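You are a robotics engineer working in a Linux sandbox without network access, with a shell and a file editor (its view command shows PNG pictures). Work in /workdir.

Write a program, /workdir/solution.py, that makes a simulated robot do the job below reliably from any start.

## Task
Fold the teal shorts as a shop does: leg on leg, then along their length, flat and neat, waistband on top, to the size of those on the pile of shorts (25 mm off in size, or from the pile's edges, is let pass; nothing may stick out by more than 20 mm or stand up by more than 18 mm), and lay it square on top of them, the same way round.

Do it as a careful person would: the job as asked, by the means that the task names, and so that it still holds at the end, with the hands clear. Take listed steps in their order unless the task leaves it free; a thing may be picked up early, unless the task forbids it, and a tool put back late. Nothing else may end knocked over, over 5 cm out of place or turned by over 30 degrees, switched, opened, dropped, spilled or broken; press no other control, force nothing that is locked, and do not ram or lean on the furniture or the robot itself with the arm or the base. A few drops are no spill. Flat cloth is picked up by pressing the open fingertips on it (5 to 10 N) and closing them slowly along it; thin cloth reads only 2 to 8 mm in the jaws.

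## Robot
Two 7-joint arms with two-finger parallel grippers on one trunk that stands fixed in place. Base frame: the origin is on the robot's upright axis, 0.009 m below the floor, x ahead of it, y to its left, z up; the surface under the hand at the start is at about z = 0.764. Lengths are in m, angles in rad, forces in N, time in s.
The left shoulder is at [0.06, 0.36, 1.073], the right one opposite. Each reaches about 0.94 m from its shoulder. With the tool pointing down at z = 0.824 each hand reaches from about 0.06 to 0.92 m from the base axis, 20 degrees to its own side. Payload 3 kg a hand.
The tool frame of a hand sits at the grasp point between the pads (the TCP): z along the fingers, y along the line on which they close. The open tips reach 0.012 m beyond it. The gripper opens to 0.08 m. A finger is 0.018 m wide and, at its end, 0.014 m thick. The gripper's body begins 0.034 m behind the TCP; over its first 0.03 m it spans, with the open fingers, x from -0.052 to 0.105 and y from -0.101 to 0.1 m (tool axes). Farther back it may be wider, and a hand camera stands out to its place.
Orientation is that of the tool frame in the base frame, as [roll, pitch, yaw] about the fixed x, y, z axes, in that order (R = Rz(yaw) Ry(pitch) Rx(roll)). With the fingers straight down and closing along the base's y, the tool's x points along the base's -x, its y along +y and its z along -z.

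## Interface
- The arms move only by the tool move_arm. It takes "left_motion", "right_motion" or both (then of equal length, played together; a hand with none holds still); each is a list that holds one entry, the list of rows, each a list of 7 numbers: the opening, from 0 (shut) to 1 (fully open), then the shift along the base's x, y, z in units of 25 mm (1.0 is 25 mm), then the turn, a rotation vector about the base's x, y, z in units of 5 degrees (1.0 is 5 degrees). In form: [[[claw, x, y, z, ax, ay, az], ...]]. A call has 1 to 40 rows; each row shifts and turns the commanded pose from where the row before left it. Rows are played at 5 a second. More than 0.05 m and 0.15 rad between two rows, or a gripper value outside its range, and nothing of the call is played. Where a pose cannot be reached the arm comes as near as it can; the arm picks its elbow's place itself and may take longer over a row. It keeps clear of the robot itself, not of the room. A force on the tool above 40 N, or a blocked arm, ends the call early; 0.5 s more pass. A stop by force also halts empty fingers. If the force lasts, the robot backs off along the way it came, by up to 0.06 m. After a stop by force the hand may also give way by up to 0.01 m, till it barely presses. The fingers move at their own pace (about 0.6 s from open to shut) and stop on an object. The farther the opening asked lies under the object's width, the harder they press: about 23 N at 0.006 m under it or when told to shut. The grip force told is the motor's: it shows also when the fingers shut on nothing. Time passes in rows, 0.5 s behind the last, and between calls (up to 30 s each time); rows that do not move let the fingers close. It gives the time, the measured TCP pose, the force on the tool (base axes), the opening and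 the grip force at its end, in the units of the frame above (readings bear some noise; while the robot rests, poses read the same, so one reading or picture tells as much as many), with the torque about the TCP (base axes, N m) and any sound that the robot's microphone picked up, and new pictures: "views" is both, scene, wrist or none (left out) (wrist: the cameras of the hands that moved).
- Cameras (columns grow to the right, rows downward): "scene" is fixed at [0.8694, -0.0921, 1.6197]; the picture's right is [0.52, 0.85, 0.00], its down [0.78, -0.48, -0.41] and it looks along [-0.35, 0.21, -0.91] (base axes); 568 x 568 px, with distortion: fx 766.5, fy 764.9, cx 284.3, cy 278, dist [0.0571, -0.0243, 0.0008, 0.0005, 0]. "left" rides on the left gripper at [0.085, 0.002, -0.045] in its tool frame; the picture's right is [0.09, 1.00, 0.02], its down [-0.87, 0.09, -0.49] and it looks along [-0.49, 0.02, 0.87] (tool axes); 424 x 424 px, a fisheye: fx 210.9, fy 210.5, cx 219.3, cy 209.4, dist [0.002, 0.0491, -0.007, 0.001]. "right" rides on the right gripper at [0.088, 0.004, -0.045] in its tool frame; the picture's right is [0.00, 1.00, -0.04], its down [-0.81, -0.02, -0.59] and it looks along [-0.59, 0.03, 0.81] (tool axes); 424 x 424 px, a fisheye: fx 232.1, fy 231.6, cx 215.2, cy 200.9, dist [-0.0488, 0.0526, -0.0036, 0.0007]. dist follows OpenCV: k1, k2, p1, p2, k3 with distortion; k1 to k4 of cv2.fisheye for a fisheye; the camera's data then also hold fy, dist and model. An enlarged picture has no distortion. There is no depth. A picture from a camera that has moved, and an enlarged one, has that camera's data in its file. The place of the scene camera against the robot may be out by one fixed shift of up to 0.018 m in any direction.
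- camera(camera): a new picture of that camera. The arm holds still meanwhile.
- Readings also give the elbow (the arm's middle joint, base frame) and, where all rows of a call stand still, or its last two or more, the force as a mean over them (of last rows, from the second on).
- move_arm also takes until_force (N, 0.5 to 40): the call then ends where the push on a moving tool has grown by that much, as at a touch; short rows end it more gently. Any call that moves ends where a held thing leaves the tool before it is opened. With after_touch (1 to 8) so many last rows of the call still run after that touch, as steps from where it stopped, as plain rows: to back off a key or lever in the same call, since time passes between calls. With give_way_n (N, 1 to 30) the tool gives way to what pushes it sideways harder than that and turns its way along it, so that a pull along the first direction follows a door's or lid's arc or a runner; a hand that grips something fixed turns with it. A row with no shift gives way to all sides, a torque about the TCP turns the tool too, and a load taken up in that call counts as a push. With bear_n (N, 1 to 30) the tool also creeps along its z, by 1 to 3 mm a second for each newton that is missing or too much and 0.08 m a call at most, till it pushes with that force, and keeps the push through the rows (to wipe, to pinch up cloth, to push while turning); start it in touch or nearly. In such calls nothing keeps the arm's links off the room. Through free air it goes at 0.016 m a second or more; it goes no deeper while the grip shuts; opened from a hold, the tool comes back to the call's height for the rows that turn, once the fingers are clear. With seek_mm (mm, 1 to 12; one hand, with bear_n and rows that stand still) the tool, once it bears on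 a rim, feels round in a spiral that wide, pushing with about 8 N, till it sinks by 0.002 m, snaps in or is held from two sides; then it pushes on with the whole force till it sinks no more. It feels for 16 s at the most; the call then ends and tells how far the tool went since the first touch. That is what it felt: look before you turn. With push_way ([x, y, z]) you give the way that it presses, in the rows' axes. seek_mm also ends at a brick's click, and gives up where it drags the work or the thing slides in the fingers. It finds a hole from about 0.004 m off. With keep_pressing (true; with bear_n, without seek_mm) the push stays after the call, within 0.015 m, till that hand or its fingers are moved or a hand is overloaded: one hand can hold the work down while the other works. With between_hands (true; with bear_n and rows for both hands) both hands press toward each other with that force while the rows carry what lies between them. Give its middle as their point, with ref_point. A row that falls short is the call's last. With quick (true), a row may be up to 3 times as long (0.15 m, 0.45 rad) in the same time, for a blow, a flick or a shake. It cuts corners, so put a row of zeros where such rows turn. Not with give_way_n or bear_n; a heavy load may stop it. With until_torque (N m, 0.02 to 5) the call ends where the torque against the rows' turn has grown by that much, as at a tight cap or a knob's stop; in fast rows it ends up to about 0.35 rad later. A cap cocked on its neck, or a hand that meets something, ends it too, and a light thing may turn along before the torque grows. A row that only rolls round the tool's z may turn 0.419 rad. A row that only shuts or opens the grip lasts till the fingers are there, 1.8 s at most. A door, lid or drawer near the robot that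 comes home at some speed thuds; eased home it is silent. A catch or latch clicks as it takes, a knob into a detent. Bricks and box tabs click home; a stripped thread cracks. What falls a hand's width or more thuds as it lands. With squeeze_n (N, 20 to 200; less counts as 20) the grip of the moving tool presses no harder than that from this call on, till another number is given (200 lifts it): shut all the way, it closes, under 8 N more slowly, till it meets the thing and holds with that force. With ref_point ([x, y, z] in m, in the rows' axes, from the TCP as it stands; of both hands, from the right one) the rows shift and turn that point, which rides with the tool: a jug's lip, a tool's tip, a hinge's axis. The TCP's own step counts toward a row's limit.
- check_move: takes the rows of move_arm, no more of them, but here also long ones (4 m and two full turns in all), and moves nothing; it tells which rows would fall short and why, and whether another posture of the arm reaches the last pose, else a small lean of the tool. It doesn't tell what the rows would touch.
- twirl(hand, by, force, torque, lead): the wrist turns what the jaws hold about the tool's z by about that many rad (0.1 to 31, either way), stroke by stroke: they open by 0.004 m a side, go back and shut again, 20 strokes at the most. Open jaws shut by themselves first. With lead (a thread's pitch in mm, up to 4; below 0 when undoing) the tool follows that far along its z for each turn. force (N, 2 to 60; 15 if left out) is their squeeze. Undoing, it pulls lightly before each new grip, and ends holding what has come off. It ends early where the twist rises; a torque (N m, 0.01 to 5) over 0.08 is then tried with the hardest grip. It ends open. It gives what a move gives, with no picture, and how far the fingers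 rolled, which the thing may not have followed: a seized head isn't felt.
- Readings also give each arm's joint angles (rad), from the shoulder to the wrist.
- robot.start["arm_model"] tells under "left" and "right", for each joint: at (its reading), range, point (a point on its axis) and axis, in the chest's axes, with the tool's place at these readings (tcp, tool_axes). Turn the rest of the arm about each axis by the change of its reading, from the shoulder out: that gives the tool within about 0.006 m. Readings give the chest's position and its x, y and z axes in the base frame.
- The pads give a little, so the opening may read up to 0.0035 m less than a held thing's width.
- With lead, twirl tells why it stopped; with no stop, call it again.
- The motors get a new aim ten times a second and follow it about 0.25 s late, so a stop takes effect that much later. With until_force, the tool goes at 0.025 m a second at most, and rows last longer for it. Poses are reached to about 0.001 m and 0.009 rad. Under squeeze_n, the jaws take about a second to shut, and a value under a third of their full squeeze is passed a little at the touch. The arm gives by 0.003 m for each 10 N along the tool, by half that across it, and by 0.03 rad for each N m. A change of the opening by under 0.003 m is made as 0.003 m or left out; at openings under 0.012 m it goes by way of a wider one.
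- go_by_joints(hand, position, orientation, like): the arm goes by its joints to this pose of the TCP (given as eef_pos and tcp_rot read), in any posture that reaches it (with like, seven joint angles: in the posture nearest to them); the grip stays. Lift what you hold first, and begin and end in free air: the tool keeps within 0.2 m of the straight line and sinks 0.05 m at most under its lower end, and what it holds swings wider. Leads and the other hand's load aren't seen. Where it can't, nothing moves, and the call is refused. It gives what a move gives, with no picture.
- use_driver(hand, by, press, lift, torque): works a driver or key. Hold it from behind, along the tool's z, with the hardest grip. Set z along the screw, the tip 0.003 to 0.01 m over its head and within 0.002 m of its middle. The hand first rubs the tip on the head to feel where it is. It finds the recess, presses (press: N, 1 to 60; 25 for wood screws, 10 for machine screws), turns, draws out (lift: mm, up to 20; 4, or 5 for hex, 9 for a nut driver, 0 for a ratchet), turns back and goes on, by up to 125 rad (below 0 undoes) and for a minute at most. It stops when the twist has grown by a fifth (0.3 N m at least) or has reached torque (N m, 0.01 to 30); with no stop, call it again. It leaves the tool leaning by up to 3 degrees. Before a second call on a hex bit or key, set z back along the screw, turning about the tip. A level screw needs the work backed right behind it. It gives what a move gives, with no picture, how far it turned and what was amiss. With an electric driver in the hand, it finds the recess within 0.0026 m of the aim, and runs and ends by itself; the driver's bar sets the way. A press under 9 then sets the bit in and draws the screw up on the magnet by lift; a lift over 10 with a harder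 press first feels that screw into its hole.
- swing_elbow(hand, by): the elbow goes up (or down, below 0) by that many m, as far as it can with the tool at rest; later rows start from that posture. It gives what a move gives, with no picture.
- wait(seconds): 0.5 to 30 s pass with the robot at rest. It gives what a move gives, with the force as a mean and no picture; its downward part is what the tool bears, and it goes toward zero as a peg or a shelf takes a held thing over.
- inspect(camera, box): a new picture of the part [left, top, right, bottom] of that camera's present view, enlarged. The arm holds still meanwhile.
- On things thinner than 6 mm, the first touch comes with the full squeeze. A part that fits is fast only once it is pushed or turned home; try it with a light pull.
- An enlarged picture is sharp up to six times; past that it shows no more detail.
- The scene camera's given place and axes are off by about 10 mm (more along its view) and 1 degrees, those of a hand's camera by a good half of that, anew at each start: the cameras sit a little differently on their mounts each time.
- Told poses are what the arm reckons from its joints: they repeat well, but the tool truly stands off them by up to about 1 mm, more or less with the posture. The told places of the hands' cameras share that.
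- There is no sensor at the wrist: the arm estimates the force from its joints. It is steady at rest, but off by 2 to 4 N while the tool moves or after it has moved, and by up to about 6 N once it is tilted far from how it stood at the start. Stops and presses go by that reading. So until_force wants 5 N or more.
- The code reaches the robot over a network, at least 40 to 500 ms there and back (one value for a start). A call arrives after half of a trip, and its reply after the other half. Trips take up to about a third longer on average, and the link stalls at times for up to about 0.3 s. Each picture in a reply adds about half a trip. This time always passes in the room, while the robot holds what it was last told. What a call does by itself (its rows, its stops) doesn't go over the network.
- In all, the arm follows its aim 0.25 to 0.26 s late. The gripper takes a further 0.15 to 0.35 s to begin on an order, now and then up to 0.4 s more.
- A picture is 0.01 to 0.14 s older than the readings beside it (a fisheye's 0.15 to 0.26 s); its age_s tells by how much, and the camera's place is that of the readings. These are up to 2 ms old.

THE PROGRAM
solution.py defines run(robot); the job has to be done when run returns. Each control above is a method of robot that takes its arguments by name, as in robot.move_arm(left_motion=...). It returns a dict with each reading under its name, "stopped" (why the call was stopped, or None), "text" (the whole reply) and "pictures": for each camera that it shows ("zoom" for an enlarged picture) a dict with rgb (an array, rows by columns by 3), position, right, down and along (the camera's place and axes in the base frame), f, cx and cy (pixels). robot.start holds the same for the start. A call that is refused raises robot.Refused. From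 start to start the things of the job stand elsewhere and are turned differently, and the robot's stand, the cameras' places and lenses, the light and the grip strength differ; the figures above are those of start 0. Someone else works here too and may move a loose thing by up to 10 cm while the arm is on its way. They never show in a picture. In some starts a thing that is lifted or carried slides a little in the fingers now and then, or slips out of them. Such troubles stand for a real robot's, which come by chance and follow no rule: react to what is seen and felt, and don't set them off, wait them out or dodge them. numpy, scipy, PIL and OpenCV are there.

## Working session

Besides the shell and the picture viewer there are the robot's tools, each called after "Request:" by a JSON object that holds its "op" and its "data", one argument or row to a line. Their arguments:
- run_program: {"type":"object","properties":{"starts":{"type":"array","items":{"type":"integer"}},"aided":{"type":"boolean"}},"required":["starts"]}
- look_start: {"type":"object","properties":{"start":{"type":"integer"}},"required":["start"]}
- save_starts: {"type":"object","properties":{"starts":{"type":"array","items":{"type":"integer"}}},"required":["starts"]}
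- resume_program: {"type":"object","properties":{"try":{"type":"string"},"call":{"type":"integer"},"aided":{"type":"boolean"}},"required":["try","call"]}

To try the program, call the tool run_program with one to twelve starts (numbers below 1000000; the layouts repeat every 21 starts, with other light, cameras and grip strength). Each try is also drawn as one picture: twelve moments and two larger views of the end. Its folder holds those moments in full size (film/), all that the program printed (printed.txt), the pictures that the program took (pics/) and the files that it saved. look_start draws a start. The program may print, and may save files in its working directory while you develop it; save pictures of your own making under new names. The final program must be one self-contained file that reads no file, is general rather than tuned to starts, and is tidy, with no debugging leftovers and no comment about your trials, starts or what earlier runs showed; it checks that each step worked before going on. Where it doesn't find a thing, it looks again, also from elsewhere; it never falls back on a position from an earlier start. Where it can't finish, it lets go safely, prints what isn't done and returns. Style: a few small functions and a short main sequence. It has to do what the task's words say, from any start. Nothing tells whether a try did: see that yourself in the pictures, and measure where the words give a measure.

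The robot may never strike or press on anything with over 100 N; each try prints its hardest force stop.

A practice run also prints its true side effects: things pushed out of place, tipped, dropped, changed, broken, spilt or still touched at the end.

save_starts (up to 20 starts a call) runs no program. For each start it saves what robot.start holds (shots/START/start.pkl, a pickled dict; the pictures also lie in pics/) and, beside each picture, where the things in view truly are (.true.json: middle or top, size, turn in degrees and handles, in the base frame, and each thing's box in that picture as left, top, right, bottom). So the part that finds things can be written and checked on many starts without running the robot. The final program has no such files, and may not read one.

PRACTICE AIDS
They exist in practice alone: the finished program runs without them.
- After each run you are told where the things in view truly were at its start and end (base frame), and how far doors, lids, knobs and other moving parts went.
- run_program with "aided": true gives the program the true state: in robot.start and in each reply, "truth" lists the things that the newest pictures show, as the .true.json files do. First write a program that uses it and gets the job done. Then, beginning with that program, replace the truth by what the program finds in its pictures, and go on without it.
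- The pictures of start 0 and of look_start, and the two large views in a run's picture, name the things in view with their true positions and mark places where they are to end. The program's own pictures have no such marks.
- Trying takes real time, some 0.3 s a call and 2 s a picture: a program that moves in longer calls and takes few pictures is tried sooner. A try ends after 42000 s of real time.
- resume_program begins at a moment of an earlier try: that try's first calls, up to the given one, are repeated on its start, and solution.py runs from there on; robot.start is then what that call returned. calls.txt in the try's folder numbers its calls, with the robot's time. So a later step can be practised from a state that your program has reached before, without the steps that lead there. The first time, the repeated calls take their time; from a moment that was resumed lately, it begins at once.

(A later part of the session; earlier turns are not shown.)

```bash
cd /workdir && cat src/c_job.py
```

```text
# ---------------------------------------------------------------- the table and the pile

def edge_x(arms, y):
    return arms.edge[0] + arms.edge[1] * y


def lane(arms):
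    """The y about which the shorts are spread out, clear of the pile."""
    return max(0.19, placed(FOLDED, arms.pile)[:, 1].max() + 0.28)


def on_pile(arms, along, across):
    """The place of a point that is given as those of FOLDED are."""
    return placed([along, across] - PILE_MIDDLE, (*placed(PILE_MIDDLE, arms.pile), arms.pile[2], 1))


def near_pile(arms, points):
    """Which points lie on the pile or within a finger's reach of it."""
    return (abs(unplaced(points, arms.pile) - PILE_MIDDLE) < 0.17).all(axis=-1)


def look_down(arms, hand, xy, height, yaw):
    """Set a hand's camera right above a point."""
    arms.move(arms.over(hand, at(xy, 0) + 0.085 * heading(yaw), height, yaw))


def park_right(arms):
    """Take the right hand out of the left camera's view."""
    arms.move(arms.over("right", (0.58, -0.25), 0.25, 90))


def true_up_camera(arms, hand, point):
    """Correct the told place of a hand's camera by looking at one point with the hand turned both ways."""
    for _ in range(2):
        pictures = []
        for yaw in (-180 * SIDE[hand], 0):
            look_down(arms, hand, point, 0.28, -90 * SIDE[hand])
            look_down(arms, hand, point, 0.28, yaw)
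            pictures.append(arms.picture(hand))
        slip, likeness = slip_between(pictures, point)
        print("camera", hand, slip / 2, likeness)  # DEV
        if likeness > 0.6:
            arms.camera_error[hand] = arms.camera_error[hand] + arms.rotation(hand).inv().apply(slip / 2)
            return


def feel_table(arms, spot):
    """Touch the bare table till two touches agree. Gives its height."""
    arms.move(arms.over("left", spot, 0.2), arms.over("left", spot, 0.04))
    heights = [np.inf]
    while len(heights) < 7 and arms.move(arms.over("left", spot, -0.03), step=0.002, until_force=6, may_touch=True):
        heights.append(arms.position("left")[2] - 0.012)
        if abs(heights[-1] - heights[-2]) < 0.002:
            arms.move(arms.shifted(["left"], 0.2 * Z))
            return min(heights)
        arms.move(arms.shifted(["left"], 0.008 * Z))
    raise Trouble("the table was not felt")


def locate_pile(arms):
    """Find the pile from right above it, searching the table if it is not where it was."""
    spots = [(0.7, -0.25), (0.6, -0.4), (0.8, -0.3), (0.65, -0.05)]
    for spot in spots if arms.pile is None else [placed(PILE_MIDDLE, arms.pile), *spots]:
        for _ in range(3):
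            look_down(arms, "right", np.subtract(spot, [0, 0.05]), 0.3, 90)
            pose, quality = find_pile(arms.picture("right"), arms.table + PILE_HEIGHT)
            print("pile", pose, quality)  # DEV
            if quality < 0.3:
                break
            if np.linalg.norm(placed(PILE_MIDDLE, pose) - spot) < 0.02:
                arms.pile = pose
                return
            spot = placed(PILE_MIDDLE, pose)
    if arms.pile is None:
        raise Trouble("the pile was not found")


def find_shorts(arms, y):
    """Map of the shorts from above the free part of the table, or else from elsewhere."""
    for spot in ((0.65, y), (0.6, 0.55), (0.55, 0.1), (0.8, y)):
        arms.move(arms.over("left", spot, 0.36))
        with suppress(Trouble):
            return arms.shorts("left")
    return arms.shorts("right")


def survey(arms):
    """Find the table's height by touch, and its near edge and the pile by sight."""
    arms.table = NOMINAL_TABLE
    cloth = points_of(find_shorts(arms, 0.25))
    arms.table = feel_table(arms, (0.62, cloth[:, 1].max() + 0.15))
    true_up_camera(arms, "left", at(corner(cloth, 150, 0.03), arms.table + 0.02))
    edges = []
    for spot in ((0.52, 0.28), (0.46, 0.2), (0.56, 0.36)):
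        arms.move(arms.over("left", spot, 0.38))
        edges.append(find_table_edge(arms.picture("left"), arms.table)[0])
    arms.edge = np.median(edges, axis=0)
    locate_pile(arms)
    true_up_camera(arms, "right", at(on_pile(arms, 0.015, -0.255), arms.table + PILE_HEIGHT))


# ---------------------------------------------------------------- spreading the shorts out

# Ways to take the cloth. For each hand: the bearing of its corner, and its yaw.
HEAP = {"left": (100, -30), "right": (-145, 30)}
ENDS = {"left": (120, -30), "right": (-118, 30)}
NEAR_CORNERS = {"left": (140, -90), "right": (-140, 90)}
DIAGONAL = {"left": (55, -20), "right": (-140, 30)}


def within_reach(arms, hand, mask):
    """The points of the cloth that a hand can pinch."""
    cloth = points_of(mask)
    cloth = cloth[(cloth[:, 0] > edge_x(arms, cloth[:, 1]) + 0.025)
                  & (np.linalg.norm(cloth - shoulder(hand)[:2], axis=1) < 0.83)]
    if len(cloth) < 30:
        raise Trouble("the shorts lie out of reach")
    return cloth


def two_corners(arms, mask, hold):
    """Bearings and places of the corners of a hold, chosen more to the sides if the hands need the room."""
    for share in np.linspace(0, 1, 5):
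        towards = {hand: (1 - share) * hold[hand][0] + share * 90 * SIDE[hand] for hand in HANDS}
        spots = {hand: corner(within_reach(arms, hand, mask), towards[hand], 0.018) for hand in HANDS}
        if spots["left"][1] - spots["right"][1] > 0.19:
            return towards, spots
    raise Trouble("the shorts lie too bunched for two hands")


def take_corners(arms, mask, hold):
    """Pinch two outer corners of the cloth, each after a close look."""
    towards, spots = two_corners(arms, mask, hold)
    turn = np.clip(bearing(spots["left"] - spots["right"]) - 90, -20, 20) if hold is NEAR_CORNERS else 0
    inward = heading(turn) * (hold is NEAR_CORNERS)

    def poses(hands, height):
        return {hand: reaching(hand, at(spots[hand], arms.table + height), hold[hand][1] + turn) for hand in hands}
    for depth, opening in ((0.018, 0.55), (0.02, 0.75), (0.028, 0.9)):
        hands = [hand for hand in HANDS if hand not in arms.holding]
        arms.move(poses(hands, 0.2))
        for hand in hands:
            cloth = within_reach(arms, hand, arms.shorts(hand))
            spots[hand] = corner(cloth, towards[hand], depth) - [0, 0.004 * SIDE[hand]]
        if spots["left"][1] - spots["right"][1] < 0.175 or near_pile(arms, spots["right"] + [0, 0.015]):
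            raise Trouble("there is no room to pinch the corners")
        if arms.pinch(poses(hands, 0.01), opening, inward):
            return
        arms.let_go(set(hands) - arms.holding)
        inward = 0 * X
    raise Trouble("a corner could not be pinched")


def abreast(arms, x, height, span):
    """Both hands side by side over the lane, their pads facing the robot."""
    spots = {hand: at((x, lane(arms) + SIDE[hand] * span / 2), arms.table + height) for hand in HANDS}
    return {hand: reaching(hand, spots[hand] + max(0, span / 2 - 0.22) * Y, -80 * SIDE[hand]) for hand in HANDS}


def stretch(arms):
    """Lift the cloth by both hands and part them till it is taut. Gives their distance."""
    arms.move(arms.raised(HANDS, 0.14), abreast(arms, 0.58, 0.52, max(0.2, arms.span() - 0.04)))
    arms.move(abreast(arms, 0.58, 0.52, 0.66), step=0.008, until_force=5, may_touch=True)
    print("span", arms.span())  # DEV
    return arms.span()


def check_lie(arms):
    """Make sure that the cloth will not slide off the table and does not lie twisted or out of reach."""
    arms.move(arms.over("right", (0.62, lane(arms) - 0.2), 0.34, 45))
    cloth = points_of(arms.shorts("right"))
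    depth = cloth[:, 0] - edge_x(arms, cloth[:, 1])
    area, breadth = (depth > 0).sum() * MAP_CELL ** 2, (abs(depth - 0.02) < MAP_CELL / 2).sum() * MAP_CELL
    print("on top", area, breadth)  # DEV
    if breadth > 0.15 and area < 0.11:
        raise Trouble("too much of the shorts hangs over the edge")
    if cloth[:, 0].min() > 0.66:
        raise Trouble("the shorts have not unfurled")


def draw_over_edge(arms, span, whole):
    """Draw the hanging cloth over the table's edge, which smooths it: all of it, or its upper part."""
    edge = edge_x(arms, lane(arms))
    path = [(edge - 0.07, 0.54), (edge - 0.07, 0.09), (edge + 0.16, 0.07)]
    path += [(0.8, 0.09), (0.85, 0.18), (0.85, 0.1)] if whole else [(np.clip(0.77, edge + 0.285, edge + 0.315), 0.05)]
    arms.move(*[abreast(arms, x, height, span) for x, height in path], step=0.04)
    arms.let_go(["right"])
    check_lie(arms)
    arms.let_go(["left"])
    arms.move(arms.over("right", (0.58, -0.15), 0.25, 60))


def spread(arms, first_holds):
    """Regrasp and lay out the shorts till they lie open, waistband away. Gives their pose."""
    mask, spans = find_shorts(arms, lane(arms)), [0]
    for hold in [*first_holds, *[NEAR_CORNERS] * 7]:
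        if all(0.4 < span < 0.49 for span in spans[-2:]):  # twice by a side seam
            hold = DIAGONAL
        elif hold is NEAR_CORNERS and math.dist(*two_corners(arms, mask, hold)[1].values()) < 0.27:  # one leg's hem
            hold = ENDS
        take_corners(arms, mask, hold)
        spans.append(stretch(arms))
        if hold is HEAP or (hold is NEAR_CORNERS and 0.29 < spans[-1] < 0.39):
            draw_over_edge(arms, 0.97 * spans[-1], whole=False)
        else:
            draw_over_edge(arms, max(0.2, 0.85 * spans[-1]), whole=True)
        mask = find_shorts(arms, lane(arms))
        pose = find_open_shorts(mask, edge_x(arms, lane(arms)))
        if pose is not None:
            return pose
    raise Trouble("the shorts could not be spread out")


def step_aside(arms, hands):
    """Let go, and take the hands up and out to their own sides."""
    arms.let_go(hands, 0.7)
    arms.move({hand: reaching(hand, at((0.5, 0.55 * SIDE[hand]), arms.table + 0.35), -60 * SIDE[hand])
               for hand in hands})


def trail_out(arms):
    """Hang what is held from one hand and trail it down across the lane, well on the table."""
    y = lane(arms)
    x = edge_x(arms, y) + 0.2
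    hand = min(arms.holding)
    arms.move(arms.raised(HANDS, max(0, arms.table + 0.4 - max(arms.position(each)[2] for each in HANDS))))
    step_aside(arms, [OTHER[hand]])
    yaw = -60 * SIDE[hand]
    trail = [((x, y + aside * SIDE[hand]), height) for aside, height in ((-0.15, 0.6), (-0.1, 0.33), (0.16, 0.12))]
    arms.move(*[arms.over(hand, spot, height, yaw) for spot, height in [(arms.position(hand), 0.55), *trail]])
    step_aside(arms, [hand])


def pick_up(arms, towards):
    """Pinch the shorts, wherever they lie, by their outermost corner towards a bearing."""
    for depth in (0.02, 0.03, 0.04):
        step_aside(arms, HANDS)
        mask = find_shorts(arms, lane(arms) - 0.15)
        spot = corner(points_of(mask), towards, depth)
        hand = "right" if spot[1] < 0 or math.dist(spot, shoulder("right")[:2]) < 0.78 else "left"
        spot = corner(within_reach(arms, hand, mask), towards, depth)
        step_aside(arms, [OTHER[hand]])
        look_down(arms, hand, spot, 0.25, -30 * SIDE[hand])
        spot = corner(within_reach(arms, hand, arms.shorts(hand)), towards, depth)
        base = (PILE_HEIGHT + 0.002) * (abs(unplaced(spot, arms.pile) - PILE_MIDDLE) < 0.15).all()
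        if arms.pinch(arms.over(hand, spot, 0.01, bearing(spot - shoulder(hand)[:2])), 0.7, base=base):
            return
    raise Trouble("the shorts could not be picked up")


def start_afresh(arms, attempt):
    """Bring the shorts to lie drawn out across the lane, by another corner each time."""
    for towards in np.roll([120, -100, -150, -70], -attempt):
        if not arms.holding:
            pick_up(arms, towards)
        trail_out(arms)
        if np.ptp(points_of(find_shorts(arms, lane(arms)))[:, 1]) > 0.4:
            break
    locate_pile(arms)


# ---------------------------------------------------------------- folding

def side_seam(arms, pose, hand):
    """The point of the side seam just below the waistband's left or right corner."""
    side, turn = SIDE[hand], pose[2]
    look_down(arms, "left", placed([-0.08, 0.18 * side], pose), 0.2, turn)
    cloth = points_of(arms.shorts("left", 0.015))
    ring = cloth[abs(np.linalg.norm(cloth - corner(cloth, turn + 35 * side, 0), axis=1) - 0.07) < 0.002]
    if len(ring) < 5:
        raise Trouble("the side seam was not found")
    return at(corner(ring, turn + 110 * side, 0), 0)


def unroll_seam(arms, seam, turn):
    """Let the side seam go and undo the pinch's crease: one finger holds the cloth, the other opens over it."""
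    rotation, inward = tool(turn, 2, turn - 90), heading(turn + 90)
    arms.grip(["left"], 0.35)
    arms.move(arms.shifted(["left"], 0.04 * Z))
    arms.opening["left"] = 0.16
    arms.move(*[{"left": (at(seam + 0.045 * inward, arms.table + tip_drop(rotation, 0.16) + height), rotation)}
                for height in (0.04, 0.002)], step=0.012)
    shift = (-0.224 * inward).tolist()
    arms.play({"left": [[opening, *shift, 0, 0, 0] for opening in (0.3, 0.44, 0.58, 0.72, 0.86, 1)]})
    arms.let_go(["left"], 1)


def fold_leg_on_leg(arms, pose):
    """Carry the left end of the waist onto the right one, within the right hand's reach. Gives where both lie."""
    turn = pose[2]
    end = side_seam(arms, pose, "right") + 0.029 * heading(turn + 90) - 0.003 * heading(turn)
    for depth in (0.008, 0.012, 0.016):
        start = side_seam(arms, pose, "left") - depth * heading(turn + 90)
        if arms.pinch(arms.over("left", start, 0.01, turn), 0.5):
            break
        arms.let_go(["left"])
    else:
        raise Trouble("the side seam could not be pinched")
    arms.move(*[arms.over("left", start + (end - start) * (1 - np.cos(angle)) / 2, 0.022 + 0.14 * np.sin(angle), turn)
                for angle in np.radians(range(30, 181, 30))], step=0.03)
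    too_far = end[0] - np.sqrt(max(0.805 ** 2 - (end[1] + 0.37) ** 2, 0.3))
    print("too far", too_far)  # DEV
    if too_far > 0.004:
        arms.move(arms.over("left", end, 0.0145, turn), step=0.004, until_force=12, may_touch=True)
        arms.move(arms.shifted(["left"], -too_far * X), step=0.01)
    end = arms.position("left")
    unroll_seam(arms, end, turn)
    return end


def take_folded_waist(arms, end):
    """Pinch the folded waistband: its fold with the left hand, both corners with the right. Gives its taut span."""
    middle = end + [-0.01, 0.07, 0]
    for depth in (0.007, 0.01, 0.014):
        look_down(arms, "left", middle, 0.28, 0)
        cloth = points_of(arms.shorts("left", 0.015))
        cloth = cloth[np.linalg.norm(cloth - middle[:2] - [0.09, 0], axis=1) < 0.16]
        if len(cloth) < 300:
            raise Trouble("the folded waist is not in sight")
        fold, corners = at(corner(cloth, 30, 0), 0), at(corner(cloth, -45, 0), 0)
        breadth, turn = np.linalg.norm(fold - corners), bearing(fold - corners) - 90
        print("waist", breadth, turn)  # DEV
        if not 0.15 < breadth < 0.215:
            raise Trouble("the waist does not lie corner on corner")
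        insets = {"left": 0.013, "right": np.clip(breadth - 0.022, 0.142, 0.165)}
        poses = {hand: (at(fold - insets[hand] * heading(turn + 90) - depth * heading(turn), arms.table + 0.15),
                        tool(turn - 90 * SIDE[hand], 17, turn - 102 * SIDE[hand])) for hand in HANDS}
        arms.move({"left": poses["left"]})
        if arms.pinch(poses, 0.75, -heading(turn), base=-0.0007) and arms.width("right") > BOTH_CORNERS:
            return arms.span() + 0.005 + max(0, 0.18 - breadth) / 2
        arms.let_go(HANDS)
        park_right(arms)
    raise Trouble("the folded waist could not be pinched")


def waist_hold(arms, fold, span, height, tilt):
    """Both hands on the folded waist. They lean towards each other, and ahead as far as the reach asks."""
    across = span * (np.cos(np.radians(tilt)) * Y + np.sin(np.radians(tilt)) * Z)
    for effort in np.arange(0, 3, 0.05):
        share, back = min(effort, 1), 0.05 * max(effort - 1, 0)
        left = at(fold, arms.table + max(height, 0.03 + 0.045 * share)) - back * X
        leans = {"left": 25 * share * X - 22 * Y, "right": 42 * share * X + 22 * Y}
        poses = {hand: (position, tool(-90 * SIDE[hand], np.linalg.norm(leans[hand]), bearing(leans[hand])))
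                 for hand, position in zip(HANDS, (left, left - across))}
        if all(overreach(hand, position, rotation.apply(Z)) < 0.007 for hand, (position, rotation) in poses.items()):
            break
    return poses


def smooth_legs(arms, span):
    """Draw the legs over the table's edge so that they lie flat on each other. Gives the middle of that place."""
    y = max(0.16, *placed(FOLDED[:2], arms.pile)[:, 1] + [0.3, 0.23])
    edge = edge_x(arms, y - 0.12)
    path = [(0.1, 0.5, 6), (-0.07, 0.52, 6), (-0.07, 0.09, 0), (0.16, 0.07, 0), (0.27, 0.07, 0), (0.35, 0.04, 0)]
    arms.move(arms.raised(HANDS, 0.14), *[waist_hold(arms, (edge + x, y), span, *rest) for x, *rest in path],
              step=0.04)
    if arms.width("right") < BOTH_CORNERS:
        raise Trouble("a waist corner slipped out of the fingers")
    arms.let_go(HANDS)
    park_right(arms)
    return edge + 0.17, y - 0.12


def find_flat_shorts(arms, middle):
    """Pose of the centre fold's end at the waistband, once the legs lie on each other."""
    look_down(arms, "left", middle, 0.3, 0)
    cloth = points_of(arms.shorts("left"))
    end = corner(cloth, 35, 0)
    xs = end[0] - np.arange(0.04, 0.265, 0.01)
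    strips = [cloth[abs(cloth[:, 0] - x) < 0.005, 1] for x in xs]
    if not all(map(len, strips)):
        raise Trouble("the shorts do not lie at full length")
    slope, offset = np.polyfit(xs, [strip.max() for strip in strips], 1)
    pose = (end[0], offset + slope * end[0], bearing([1, slope]), 1)
    along, across = unplaced(cloth, pose).T
    if abs(pose[2]) > 20 or across.max() > 0.03:
        raise Trouble("the centre fold does not lie straight")
    top = np.percentile(along[abs(across + 0.09) < 0.05], 96) + 0.012
    waist, breadth = (-np.percentile(across[abs(along - top + down) < 0.015], 1) for down in (0.03, UPPER_PART))
    print("flat", np.array(pose), top, waist, breadth, end[0] - edge_x(arms, end[1] - 0.2))  # DEV
    if not (0.15 < waist < 0.215 and 0.2 < breadth < 0.297):
        raise Trouble("the legs do not lie on each other")
    return (*placed([top, 0], pose), *pose[2:])


def fingertips(arms, hand, spot, height, yaw):
    """The pose that brings a hand's lowest fingertip to a height above the table."""
    position, rotation = arms.over(hand, spot, height + 0.025, yaw)[hand]
    return {hand: (at(position, arms.table + height + tip_drop(rotation, arms.opening[hand])), rotation)}


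def pat(arms, hand, spots, height):
    """Press the cloth down to a height above the table at each of some spots."""
    arms.opening[hand] = 0.15
    half_turn, turn = -100 * SIDE[hand], -185 * SIDE[hand]
    arms.move(arms.over(hand, spots[0], 0.18, half_turn), fingertips(arms, hand, spots[0], height + 0.1, turn))
    arms.move(*[fingertips(arms, hand, spot, height + lift, turn) for spot in spots for lift in (0.045, 0, 0, 0.045)],
              step=0.03)
    arms.move(arms.raised([hand], 0.06), arms.over(hand, spots[-1], 0.22, half_turn))


def wipe_flat(arms, pose):
    """Hold the centre fold down and brush out towards the side seam, which turns a curled edge back."""
    arms.opening.update(left=0.6, right=0.6)

    def tips(hand, along, across, height):
        rotation = tool(pose[2] - 90 * SIDE[hand], 18, pose[2] - 90 * SIDE[hand])
        return {hand: (at(placed([along, across], pose), arms.table + height + tip_drop(rotation, 0.6)), rotation)}
    arms.move(tips("left", -0.16, -0.012, 0.1))
    arms.move(tips("right", -0.16, -0.25, 0.1))
    for along in (-0.16, -0.26, edge_x(arms, pose[1] - 0.2) + 0.03 - placed([0, -0.2], pose)[0]):
        hold = max(along, -0.26)
        arms.move(tips("left", hold, -0.012, 0.04) | tips("right", along, -0.15, 0.04))
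        arms.move(tips("left", hold, -0.012, 0.001) | tips("right", along, -0.15, 0.008),
                  tips("right", along, -0.205 + 0.25 * along, 0.008), step=0.015)
        arms.move(arms.raised(HANDS, 0.04))
    arms.move(arms.raised(HANDS, 0.08))
    park_right(arms)


def crease_centre_fold(arms, pose):
    """Pat the waistband and the centre fold down."""
    spots = [*[(-0.02, across) for across in np.arange(-0.16, -0.03, 0.035)],
             *[(along, -0.014) for along in np.arange(-0.02, -0.28, -0.032)]]
    pat(arms, "left", placed(spots, pose), 0.003)


def take_cross_fold(arms, pose):
    """Gather both legs against the near fingers at both ends of the cross fold."""
    spots = {hand: placed(FOLD_GRIPS[hand] - [UPPER_PART, 0], pose) for hand in HANDS}
    if any(x < edge_x(arms, y) + 0.042 for x, y in spots.values()):
        raise Trouble("the shorts do not lie far enough on the table")
    poses = {hand: (at(spots[hand], arms.table + 0.15), tool(pose[2] - 90 * SIDE[hand], 2, pose[2] - 90 * SIDE[hand]))
             for hand in HANDS}
    arms.move({"left": poses["left"]})
    if not arms.pinch(poses, 0.97, -heading(pose[2]), base=-0.0023) or arms.width("right") < BOTH_LEGS:
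        raise Trouble("both legs could not be pinched up together")


# ---------------------------------------------------------------- laying them on the pile

# Ways of the cross fold over the pile: along it, height above it, and the leans of the left and the right hand.
HANG = [(0.02, 0.28, 40, 30)]
SWING_OUT = [(0.205, 0.28, 58, 40), (0.22, 0.24, 58, 40), (0.2, 0.15, 58, 35), (0.12, 0.13, 45, 30)]
SET_DOWN = [(0.06, 0.08, 32, 30), (0.023, 0.03, 30, 30)]
WITHDRAW = [(-0.015, 0.06, 30, 30), (-0.015, 0.15, 30, 30)]


def carry_fold(arms, path, **options):
    turn = arms.pile[2]
    arms.move(*[{hand: (at(on_pile(arms, *1.02 * FOLD_GRIPS[hand] + [along, 0.002]), arms.table + PILE_HEIGHT + height),
                        tool(turn - 90 * SIDE[hand], lean, towards))
                 for hand, lean, towards in zip(HANDS, leans, (-33, turn))} for along, height, *leans in path],
              **options)


def swing_out(arms):
    """Swing the hanging waistband beyond the pile's far edge, and once more if the arms were too slow for that."""
    spare_reach = np.clip(0.57 - arms.pile[0], 0, 0.08) * np.array([0.15, 0, -220, -220])  # farther, and less lean
    for _ in range(4):
        carry_fold(arms, HANG + spare_reach, step=0.035)
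        if arms.width("right") < BOTH_LEGS:
            raise Trouble("a leg slipped out of the fingers")
        hung, still = arms.reading["t"], arms.robot.wait(seconds=1)["t"]
        carry_fold(arms, SWING_OUT + spare_reach, step=0.1, quick=True)
        arms.picture("left"); print("swing", arms.reading["t"] - still, still - hung)  # DEV
        if arms.reading["t"] - still < still - hung + 0.45:  # its rows last as long as the wait
            return
    raise Trouble("the waistband could not be swung out")


def lay_on_pile(arms):
    """Lift the cross fold so that both parts hang from it, and trail them onto the pile from its far side."""
    arms.move(arms.raised(HANDS, 0.29), step=0.04)
    swing_out(arms)
    carry_fold(arms, SET_DOWN, step=0.02)
    arms.grip(HANDS, 0.4)
    carry_fold(arms, WITHDRAW, step=0.035)
    arms.move(arms.over("left", (0.6, 0.35), 0.3, -80))
    arms.unwind("right")


def see_folded(arms, allowed):
    """Map of the folded shorts, and how far their near, right, far and left edges lie from those of the pile."""
    look_down(arms, "right", placed(PILE_MIDDLE, arms.pile) - [0, 0.09], 0.31, 90)
    mask = arms.shorts("right", PILE_HEIGHT + 0.012)
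    off = np.percentile(unplaced(points_of(mask), arms.pile), [0.2, 99.8], axis=0) - BOUNDS
    print("R", (1e3 * off).round().astype(int).ravel())  # DEV
    if abs(off).max() > allowed or abs(off[1] - off[0]).max() > allowed:
        raise Trouble("the shorts do not lie square on the pile")
    return mask, off.ravel()


def pat_flat(arms):
    """Pat the folded shorts down over their middle and along their edges."""
    inner = (outside(see_folded(arms, 0.05)[0]) < -0.012).astype(np.uint8)
    rim = max(cv2.findContours(inner.T, cv2.RETR_EXTERNAL, cv2.CHAIN_APPROX_NONE)[0], key=len)[::10, 0]
    middle = [on_pile(arms, *spot) for spot in ((0.18, -0.16), (0.09, -0.2), (0.09, -0.09), (0.18, -0.08))]
    pat(arms, "right", [*middle, *MAP_ORIGIN + MAP_CELL * rim], PILE_HEIGHT + 0.005)


def draw_out_hems(arms):
    """Stroke the hems outwards if they end short of the pile's right edge."""
    for _ in range(3):
        short = see_folded(arms, 0.05)[1][1]
        if short < 0.012:
            return
        spots = np.linspace(on_pile(arms, 0.155, -0.243), on_pile(arms, 0.153 - 0.3 * short, -0.248 - short), 5)
        stroke = [(spots[0], 0.1), *[(spot, -0.003) for spot in (spots[0], *spots, spots[-1])], (spots[-1], 0.06)]
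        arms.move(*[fingertips(arms, "right", spot, PILE_HEIGHT + lift, 90) for spot, lift in stroke], step=0.03)


# ---------------------------------------------------------------- the job

def fold_onto_pile(arms, first_holds):
    """Spread the shorts out, fold them twice and lay them on the pile. Gives how far their edges lie from its edges."""
    corners = fold_leg_on_leg(arms, spread(arms, first_holds))
    middle = smooth_legs(arms, take_folded_waist(arms, corners))
    wipe_flat(arms, find_flat_shorts(arms, middle))
    crease_centre_fold(arms, find_flat_shorts(arms, middle))
    locate_pile(arms)
    park_right(arms)
    take_cross_fold(arms, find_flat_shorts(arms, middle))
    lay_on_pile(arms)
    pat_flat(arms)
    draw_out_hems(arms)
    return see_folded(arms, 0.02)[1]


def give_up(arms):
    with suppress(Trouble, arms.robot.Refused):
        if arms.holding:
            trail_out(arms)
    with suppress(Trouble, arms.robot.Refused):
        step_aside(arms, HANDS)
    print("Not done: the teal shorts do not lie neatly folded on the pile.")


def run(robot):
    arms = Arms(robot)
    for attempt in range(ATTEMPTS):
        try:
            untouched = arms.pile is None
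            if untouched:
                survey(arms)
            else:
                start_afresh(arms, attempt)
            off = fold_onto_pile(arms, [HEAP, ENDS] if untouched else [ENDS])
            print(f"The teal shorts lie folded on the pile, within {1000 * abs(off).max():.0f} mm of its edges.")
            return
        except (Trouble, robot.Refused) as trouble:
            print("A step has not worked:", trouble)
    give_up(arms)
```

```bash
cd /workdir && cat src/a_head.py; cat src/z_dev.py; cat src/exp.py; cat src/restore.py
```

```text
"""Fold the teal shorts and lay them on the pile of folded shorts."""
import math
import re
from contextlib import suppress

import cv2
import numpy as np
from scipy.ndimage import distance_transform_edt, map_coordinates
from scipy.optimize import minimize
from scipy.spatial.transform import Rotation

HANDS = ("left", "right")
OTHER = {"left": "right", "right": "left"}
SIDE = {"left": 1, "right": -1}
X, Y, Z = np.eye(3)
ATTEMPTS = 12
NOMINAL_TABLE = 0.76  # only for the first look; the table is then felt
BOTH_CORNERS, BOTH_LEGS = 0.004, 0.0053  # least openings with both waist corners, or a fold of both legs, in the jaws
DOWN = Rotation.from_matrix([[-1, 0, 0], [0, 1, 0], [0, 0, -1]])

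# Top views are maps of the table: rows run along x, columns along y.
MAP_ORIGIN, MAP_CELL, MAP_SHAPE = np.array([0.24, -0.66]), 0.003, (300, 500)

# Outline of folded shorts: along the centre fold towards the waistband, and to the left.
FOLDED = np.array([[0, 0], [0.265, 0], [0.265, -0.185], [0.197, -0.203],
                   [0.197, -0.283], [0.182, -0.3], [0, -0.272]])
# Outline of open shorts from the middle of the waistband, in the same directions.
HALF = np.array([[0, -0.183], [-0.04, -0.187], [-0.15, -0.22], [-0.28, -0.25],
                 [-0.44, -0.29], [-0.47, -0.04], [-0.31, -0.02], [-0.28, -0.003]])
OPEN = np.r_[HALF, HALF[::-1] * [1, -1]]
BOUNDS = np.array([FOLDED.min(axis=0), FOLDED.max(axis=0)])
UPPER_PART = 0.262  # from the waistband to the cross fold
FOLD_GRIPS = {"left": np.array([0.004, -0.02]), "right": np.array([-0.005, -0.215])}  # the hands on the cross fold
PILE_MIDDLE, PILE_HEIGHT = np.array([0.13, -0.14]), 0.031


class Trouble(Exception):
    """A step has not worked."""


class FellShort(Trouble):
    """An arm has not reached the pose of a row."""

    def __init__(self, row):
        super().__init__("a pose is out of reach")
        self.row = row


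# ---------------------------------------------------------------- geometry

def unit(v):
    return np.asarray(v, float) / (np.linalg.norm(v) + 1e-12)


def heading(degrees):
    return np.array([np.cos(np.radians(degrees)), np.sin(np.radians(degrees)), 0])


def bearing(v):
    return np.degrees(np.arctan2(v[1], v[0]))


def at(xy, z):
    return np.array([xy[0], xy[1], z])


def tool(yaw, lean=0, towards=0):
    """Fingers down, turned by yaw, their tips leaning towards a bearing (degrees)."""
    tilt = Rotation.from_rotvec(np.radians(lean) * heading(towards - 90))
    return tilt * Rotation.from_euler("z", yaw, degrees=True) * DOWN


def placed(points, pose):
    """Plane points after a pose (x, y, turn in degrees, scale)."""
    axes = np.array([heading(pose[2])[:2], heading(pose[2] + 90)[:2]])
    return np.asarray(pose[:2]) + pose[3] * np.asarray(points) @ axes


def unplaced(points, pose):
    """The inverse of placed."""
    return placed(np.subtract(points, pose[:2]), (0, 0, -pose[2], 1 / pose[3]))


def along_edges(polygon, spacing=0.006):
    """Points along a clockwise polygon and the inward normal at each."""
    points, normals = [], []
    for a, b in zip(polygon, np.roll(polygon, -1, axis=0)):
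        count = max(1, int(np.linalg.norm(b - a) / spacing))
        points += [a + (b - a) * (k + 0.5) / count for k in range(count)]
        normals += [unit(b - a)[::-1] * [1, -1]] * count
    return np.array(points), np.array(normals)


def refined(pose, cost):
    """The pose of least cost near a first guess."""
    simplex = [pose, *pose + np.diag([0.005, 0.005, 2, 0.02])]
    return minimize(cost, pose, method="Nelder-Mead", options={"initial_simplex": simplex, "maxfev": 150}).x


# ---------------------------------------------------------------- seeing

def project(picture, points):
    """Pixels at which points of the base frame show in a hand camera's picture."""
    offset = np.asarray(points, float) - picture["position"]
    x, y, z = (offset @ picture[axis] for axis in ("right", "down", "along"))
    radius = np.hypot(x, y) + 1e-9
    angle = np.arctan2(radius, z)
    stretch = angle * np.polyval([*picture["dist"][::-1], 1], angle ** 2) / radius
    pixels = np.stack([x * stretch * picture["f"] + picture["cx"],
                       y * stretch * picture["fy"] + picture["cy"]], axis=-1)
    return np.where(angle[..., None] < 1.05, pixels, -99).astype(np.float32)


def level(z):
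    """The map's points at height z."""
    xy = MAP_ORIGIN + np.moveaxis(np.indices(MAP_SHAPE), 0, -1) * MAP_CELL
    return np.dstack([xy, np.full(MAP_SHAPE, z)])


def colours(picture, grid):
    """Log colours that a picture shows at a grid of points, and where they are known."""
    pixels = project(picture, grid)
    rgb = cv2.GaussianBlur(np.asarray(picture["rgb"], np.float32), (0, 0), 0.7)
    known = ((pixels > 2) & (pixels < np.array(rgb.shape[1::-1]) - 3)).all(axis=-1)
    view = cv2.remap(rgb, pixels, None, cv2.INTER_LINEAR)
    return np.log(view + 12), known & (view.max(axis=-1) > 8)


def sample(image, xy, beyond=0):
    cells = np.moveaxis((np.asarray(xy)[..., :2] - MAP_ORIGIN) / MAP_CELL, -1, 0)
    return map_coordinates(np.asarray(image, np.float32), cells, order=1, cval=beyond)


def slip_between(pictures, point):
    """How far the things around a point seem moved from one picture to another, and how alike they look."""
    grid = point + 0.001 * np.dstack([*np.indices((181, 181)) - 90, np.zeros((181, 181))])
    views = [colours(picture, grid)[0] for picture in pictures]
    first, second = (view - cv2.GaussianBlur(view, (0, 0), 8) for view in views)
    score = cv2.matchTemplate(second, first[40:-40, 40:-40], cv2.TM_CCOEFF_NORMED)
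    return 0.001 * at(np.subtract(np.unravel_index(score.argmax(), score.shape), 40), 0), score.max()


def paling(picture, z, blur):
    """Maps of how sharply the view grows paler along x and along y, each within 1."""
    view, known = colours(picture, level(z))
    slopes = np.array(np.gradient(cv2.GaussianBlur(view @ [-0.5, 1, 0.5], (0, 0), blur)))
    known = cv2.erode(known.astype(np.uint8), np.ones((11, 11)))
    return (known * slopes / (np.hypot(*slopes) + 0.08 / blur)).astype(np.float32)


def edge_fit(slopes, points, normals, pose):
    """How well an outline at a pose lies on edges that are paler inside."""
    where, inward = placed(points, pose), placed(normals, (0, 0, pose[2], 1))
    return np.mean(sum(sample(slopes[k], where) * inward[:, k] for k in (0, 1)))


def find_pile(picture, z):
    """Pose of the folded outline in a picture, and the quality of the fit."""
    points, normals = along_edges(FOLDED)
    coarse, fine = paling(picture, z, 2.0), paling(picture, z, 0.8)
    guesses = []
    for turn in range(-44, 45, 4):
        where, inward = placed(points, (0, 0, turn, 1)), placed(normals, (0, 0, turn, 1))
        cells = np.round((where - where.min(axis=0)) / MAP_CELL).astype(int)
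        stencil = np.zeros((*cells.max(axis=0) + 1, 2), np.float32)
        stencil[tuple(cells.T)] = inward
        score = cv2.matchTemplate(np.dstack(coarse), stencil, cv2.TM_CCORR)
        corner = MAP_ORIGIN + MAP_CELL * np.array(np.unravel_index(score.argmax(), score.shape))
        guesses.append((score.max(), *corner - where.min(axis=0), turn, 1))
    pose = refined(max(guesses)[1:], lambda p: -edge_fit(coarse, points, normals, p))
    pose = refined(pose, lambda p: -edge_fit(fine, points, normals, p))
    return pose, edge_fit(fine, points, normals, pose)


def find_table_edge(picture, z):
    """The table's near edge as x = offset + slope * y, and its contrast."""
    view, known = colours(picture, level(z))
    tones = np.moveaxis(view @ [[0.3, -2, 0], [0.4, 2, -1], [0.3, 0, 1]], -1, 0)
    xs = np.arange(0.3, 0.62, MAP_CELL)
    ys = picture["position"][1] + np.arange(-0.3, 0.3, 0.006)
    lines = []
    for slope in np.arange(-0.2, 0.201, 0.01):
        where = np.dstack(np.broadcast_arrays(xs[:, None] + slope * (ys - ys.mean()), ys))
        strip = np.where(sample(known, where) > 0.99, [sample(tone, where) for tone in tones], np.nan)
        steps = [np.nan_to_num(np.roll(strip, k, axis=1) - np.roll(strip, -k, axis=1)) for k in (1, 3, 6)]
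        contrast = np.sqrt(np.linalg.norm(steps, axis=1).min(axis=0)).mean(axis=1)[6:-6]
        lines.append((contrast.max(), xs[6 + contrast.argmax()] - slope * ys.mean(), slope))
    contrast, offset, slope = max(lines)
    return (offset, slope), contrast


def teal_patch(picture, grid):
    """Which points of a grid show the picture's largest teal patch."""
    view, known = colours(picture, grid)
    green, blue = view[..., 1] - view[..., 0], view[..., 2] - view[..., 1]
    hue = known & (green + blue > 0.03) & (blue < 0.8 * green + 0.1)
    sure = hue & (green > 0.12)
    if sure.sum() < 100:
        return np.zeros_like(sure)
    teal = (hue & (green > max(0.04, np.median(green[sure]) - 0.26))).astype(np.uint8)
    teal = cv2.morphologyEx(teal, cv2.MORPH_OPEN, cv2.getStructuringElement(cv2.MORPH_CROSS, (3, 3)))
    teal = cv2.morphologyEx(teal, cv2.MORPH_CLOSE, np.ones((3, 3)))
    patches = cv2.findContours(teal, cv2.RETR_EXTERNAL, cv2.CHAIN_APPROX_NONE)[0]
    return cv2.drawContours(0 * teal, sorted(patches, key=cv2.contourArea)[-1:], -1, 1, -1) > 0


def points_of(mask):
    return MAP_ORIGIN + np.argwhere(mask) * MAP_CELL


def corner(cloth, towards, depth):
    """The point that lies by depth inside the cloth's outermost corner towards a bearing."""
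    tip = cloth[(cloth @ heading(towards)[:2]).argmax()]
    around = cloth[np.linalg.norm(cloth - tip, axis=1) < 0.045]
    return tip + depth * unit(around.mean(axis=0) - tip)


def outside(mask):
    """Map of the distance to a patch's outline, below zero inside it."""
    return MAP_CELL * np.where(mask, 0.5 - distance_transform_edt(mask), distance_transform_edt(~mask) - 0.5)


def find_open_shorts(mask, edge):
    """Pose of the waistband's middle if the shorts lie open, with it at full breadth and far from the robot."""
    cloth, distance = points_of(mask), outside(mask)
    left, right = corner(cloth, 35, 0), corner(cloth, -35, 0)
    pose = (*(left + right) / 2, bearing(left - right) - 90, 1)
    points = along_edges(OPEN)[0]
    points = points[placed(points, pose)[:, 0] > edge + 0.035]

    def errors(pose):
        return abs(sample(distance, placed(points, (*pose[:3], np.clip(pose[3], 0.93, 1.07))), beyond=1))
    if len(points) < 100 or math.dist(left, right) < 0.33:
        return None
    pose = refined(pose, lambda p: np.minimum(errors(p), 0.03).mean())
    print("open", pose[3], np.percentile(errors(pose), [50, 90, 100]))  # DEV
    return pose if np.percentile(errors(pose), 90) < 0.018 else None

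# ================= development wrapper
import os as _os, time as _time, pickle as _pickle, traceback as _tb, sys as _sys
START=int(_os.getcwd().split('start')[-1].split('_')[0]) if 'start' in _os.getcwd() else 0
_EV=[]; LIMIT=5000
def LOG(*a):
    with open('log.txt','a') as f: f.write(' '.join(str(np.round(x,3).tolist()) if isinstance(x,(np.ndarray,float)) else str(x) for x in a)+'\n')
print=LOG
class _Proxy:
    def __init__(s,r):
        s.r=r; s.start=r.start; s.Refused=r.Refused; s.t0=_time.time(); s.n=0; s.truth={}
        if 'left_eef_pos' not in s.start: s.start=r.wait(seconds=0.5)
    def __getattr__(s,name):
        def call(**kw):
            who='/'.join([f.name for f in _tb.extract_stack()[:-1] if f.filename==_tb.extract_stack()[-1].filename and f.name not in('run','move','play','picture','_p','shorts','look_down','go','<dictcomp>')][-3:])
            if _time.time()-s.t0>LIMIT and 'stretch' in who: raise TimeoutError()
            try: r=getattr(s.r,name)(**kw)
            except s.r.Refused as e: LOG('REFUSED',name,who,str(e)[:200]); raise
            s.n+=1
            if r.get('pictures'): s.truth={t['name'].split()[-2]:t for t in r.get('truth',[]) if len(t['name'].split())>1}
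            if 'left_eef_pos' in r:
                extra=[l for l in r['text'].split('\n') if not l.startswith(('left_','right_','t:','chest','stop','left joints','right joints'))]
                LOG(f"#{s.n} {_time.time()-s.t0:.0f}|{r['t']:.0f} {who}",*[f"{h[0]}({' '.join('%.3f'%v for v in r[h+'_eef_pos'])}) F{np.linalg.norm(r[h+'_contact_force']):.0f} w{r[h+'_width']*1e3:.1f}" for h in HANDS],(r['stopped'] or '')[:160],str(extra)[:260] if extra else '')
                _EV.append(('read',s.n,who,{k:v for k,v in r.items() if k.startswith(('left_','right_'))}))
            for c,p in (r.get('pictures') or {}).items():
                _EV.append(('pic',s.n,who,c,dict(p,position=p['position']-_A.rotation(c).apply(_A.camera_error[c])) if c in HANDS else dict(p),s.truth))
            return r
        return call
_pinch=Arms.pinch
def _p(self,poses,*a,**k):
    _EV.append(('pinch',{h:(p,R.as_matrix()) for h,(p,R) in poses.items()})); return _pinch(self,poses,*a,**k)
Arms.pinch=_p
_init=Arms.__init__
def _i(self,*a):
    global _A; _A=self; _init(self,*a)
Arms.__init__=_i
_run=run
def run(robot):
    try: _run(_Proxy(robot))
    except Exception as e: LOG('EXC',[(f.name,f.lineno) for f in _tb.extract_tb(e.__traceback__)][1:],repr(e))
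    _pickle.dump(dict(ev=_EV,table=_A.table,edge=_A.edge,pile=_A.pile,cam=_A.camera_error),open('ev.pkl','wb'))

def run(robot):
    arms = Arms(robot)
    arms.opening = dict.fromkeys(HANDS, 0); arms.holding = set(HANDS)
    arms.table, arms.pile, arms.edge = 0.7535, np.array([0.5017, -0.0179, 8.9, 0.973]), np.array([0.42, 0])
    arms.camera_error["right"] = np.array([0.011, -0.0025, 0])
    arms.robot.start = dict(robot.start, **{"right_joint angles": [0.141, -0.236, 0.131, 2.168, 0.033, 1.204, 0.258]})
    swing_out(arms)
    carry_fold(arms, SET_DOWN, step=0.02)
    arms.grip(HANDS, 0.4)
    carry_fold(arms, WITHDRAW, step=0.035)
    arms.move(arms.over("left", (0.6, 0.35), 0.3, -80))
    arms.unwind("right")
    pat_flat(arms); draw_out_hems(arms)


def restore(robot, name):
    import pickle
    D = pickle.load(open(f'/workdir/runs/{name}/ev.pkl', 'rb'))
    arms = Arms(robot); arms.table, arms.edge, arms.pile = D['table'], D['edge'], D['pile']
    arms.camera_error = D.get('cam', arms.camera_error)
    for h in HANDS:
        if arms.width(h) < 0.0105: arms.holding.add(h); arms.opening[h] = 0.0
        else: arms.opening[h] = min(1, arms.width(h) / 0.08)
    return arms, D


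def report(arms, tag):
    arms.robot.camera(camera='right')
    P = arms.pile; A = np.array([heading(0), heading(90), Z]); O = arms.position('right')
    print('T', tag, *[t + '(%4.0f %4.0f %3.0f)' % tuple(1e3 * A @ (np.array(c) - O)) for t, c in zip('HhWw', arms.robot.truth.get('teal', {}).get('own_corners', []))][:2], round(arms.width('right'), 4))


def flatrep(arms, tag):
    arms.robot.camera(camera='scene')
    T = arms.robot.truth['teal']; c = 1e3 * np.array(T['own_corners'])
    print('T', tag, 'H-h', c[0] - c[1], 'w-W', c[3] - c[2], 'top', round(1e3 * (T['top_z'] - arms.table)))


def sides(arms):
    with suppress(Trouble): _sides(arms)
def _sides(arms):
    "side views of the pile with height marks"
    t = arms.pile[2]; n = 0
    for hand, cam, yaw, target in (("right", (-0.17, -0.14), t, (0, -0.14)), ("left", (0.12, 0.17), t - 90, (0.12, 0)), ("right", (0.12, -0.45), t + 90, (0.12, -0.28))):
        R = tool(yaw, 22, yaw); c = at(on_pile(arms, *cam), arms.table + 0.085); p = c - R.apply([0.087, 0, -0.045])
        arms.move({hand: (p + 0.15 * Z, R)}, {hand: (p + 0.012 * Z, R)})
        pic = arms.picture(hand); o = at(on_pile(arms, *target), arms.table + 0.031)
        v, u = np.indices((280, 800)); grid = o + (u - 400)[..., None] * 0.0005 * heading(yaw - 90) + (180 - v)[..., None] * 0.0005 * Z
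        im = cv2.remap(np.asarray(pic['rgb']), project(pic, grid), None, cv2.INTER_CUBIC)
        for h in (0, 16, 34): im[180 - 2 * h, ::6] = (255, 0, 0)
        cv2.imwrite(f's{len(_EV):04d}.png', im[..., ::-1])
        arms.move(arms.raised([hand], 0.15)); step_aside(arms, [hand])
```

```bash
cd /workdir && ls dev; cat dev/sum.sh; cat dev/land.py; ls runs | tail -30; sh dev/sum.sh 83 "camera|on top|too far|waist|flat" | cut -c1-200 | head -120
```

```text
__pycache__
al.py
allpics.py
chain.py
ends.py
ev.py
fin.py
hang.py
ik.py
land.py
lib.py
mont.py
nc.py
pc.py
pics.py
piles.pkl
rm.py
scan.py
show.py
sides.py
state.py
state112.py
sub.py
sum.sh
t1.py
t2.py
top.py
ts.sh
wb.py
wp.py
for r in $(ls -d /workdir/runs/$(printf %03d $1)_* | sort -t t -k3 -n); do echo ${r##*start}: $(grep -v -E "^(#|pile|open|${2:-zzz})" $r/log.txt | sed 's/A step has not worked:/!!/; s/0\./\./g; s/EXC.*Timeout/Timeout/' | cut -c1-200) $(grep -o '[a-z_/]* l(.*hand out of reach,.*' $r/log.txt | sed 's/ l(.*\[.//; s/hand out of reach, approached as far as the arm can: row [0-9]*//' | cut -c1-130); done
import sys; sys.path[:0]=['/workdir/dev','/workdir']
from ev import *
import solution as S
for s,D in load(sys.argv[1]):
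    P=D['pile']; A=np.array([S.heading(P[2]),S.heading(P[2]+90),[0,0,1]]); O=np.array([P[0],P[1],D['table']+0.031]); out=[]; last=''
    for e in D['ev']:
        if e[0]=='pic' and 'teal' in e[5]:
            T=e[5]['teal']; c=(1e3*(np.array(T['own_corners'])-O)@A.T).round().astype(int)
            if 'swing_out' in e[2]: out.append('land%s'%c[:,0].tolist())
            if 'see_folded' in e[2]: last='end%s top%.0f'%(c[:,:2].tolist(),1e3*(T['top_z']-O[2]))
    print(s,P[:2].round(2),*out,last)
076_start112
077_start112
078_start117
078_start118
078_start119
078_start120
078_start121
078_start122
078_start123
078_start124
078_start125
078_start126
078_start127
078_start133
079_start117
080_start133
081_start117
082_start117
083_start129
083_start130
083_start131
083_start132
083_start134
083_start138
083_start139
083_start140
083_start143
083_start144
083_start147
083_start159
129: span .349 span .577 !! the shorts lie out of reach !! the shorts lie out of reach !! the shorts lie out of reach !! the shorts lie out of reach span .499 span .41 span .658 span .362 swing 2.0 2.
130: span .499 span .558 span .336 swing 2.0 1.5 swing 2.8 1.6 swing 2.4 1.6 swing 2.2 1.5 !! the waistband could not be swung out !! a pose is out of reach !! a pose is out of reach !! a pose is out 
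131: span .503 span .66 span .346 !! a leg slipped out of the fingers span .426 span .334 span .646 TimeoutError()
132: span .493 span .66 span .343 swing 1.9 1.8 R [-7, -6, 5, -3] R [-5, -5, 4, -7] R [-6, -5, 4, -9] The teal shorts lie folded on the pile, within 9 mm of its edges.
134: span .253 span .403 span .589 span .601 span .62 span .343 !! the folded waist could not be pinched span .479 !! the shorts have not unfurled !! there is no room to pinch the corners TimeoutError
138: span .505 span .601 span .344 swing 2.0 1.8 R [-14, -10, -1, 3] R [-11, -12, -3, -4] R [-11, -11, -4, -4] The teal shorts lie folded on the pile, within 11 mm of its edges.
139: span .424 span .564 span .34 swing 1.9 1.6 R [-9, -1, 6, 18] R [-6, -4, 0, 3] R [-6, -4, 3, 6] The teal shorts lie folded on the pile, within 6 mm of its edges.
140: span .508 span .561 span .35 swing 1.7 1.6 R [-4, -6, 4, 4] R [-5, -7, 1, 3] R [-6, -7, 2, 4] The teal shorts lie folded on the pile, within 7 mm of its edges.
143: span .51 span .629 span .333 swing 2.2 1.7 swing 3.2 1.8 swing 2.6 1.8 swing 2.7 1.8 !! the waistband could not be swung out span .573 span .444 span .337 swing 1.8 1.8 R [-10, -5, -3, 0] R [-10,
144: span .522 span .628 span .343 !! both legs could not be pinched up together span .407 span .357 !! too much of the shorts hangs over the edge span .492 !! the shorts have not unfurled TimeoutErro
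147: span .503 span .659 span .342 swing 1.7 1.7 R [-2, 16, 4, -5] R [-1, 12, 2, -11] R [-3, 12, 2, -9] R [-3, 12, 2, -10] !! the shorts do not lie square on the pile span .483 TimeoutError()
159: span .514 span .638 span .343 swing 2.0 1.8 R [-11, -10, 10, 1] R [-9, -11, 8, -4] R [-9, -13, 8, -6] The teal shorts lie folded on the pile, within 13 mm of its edges.
```

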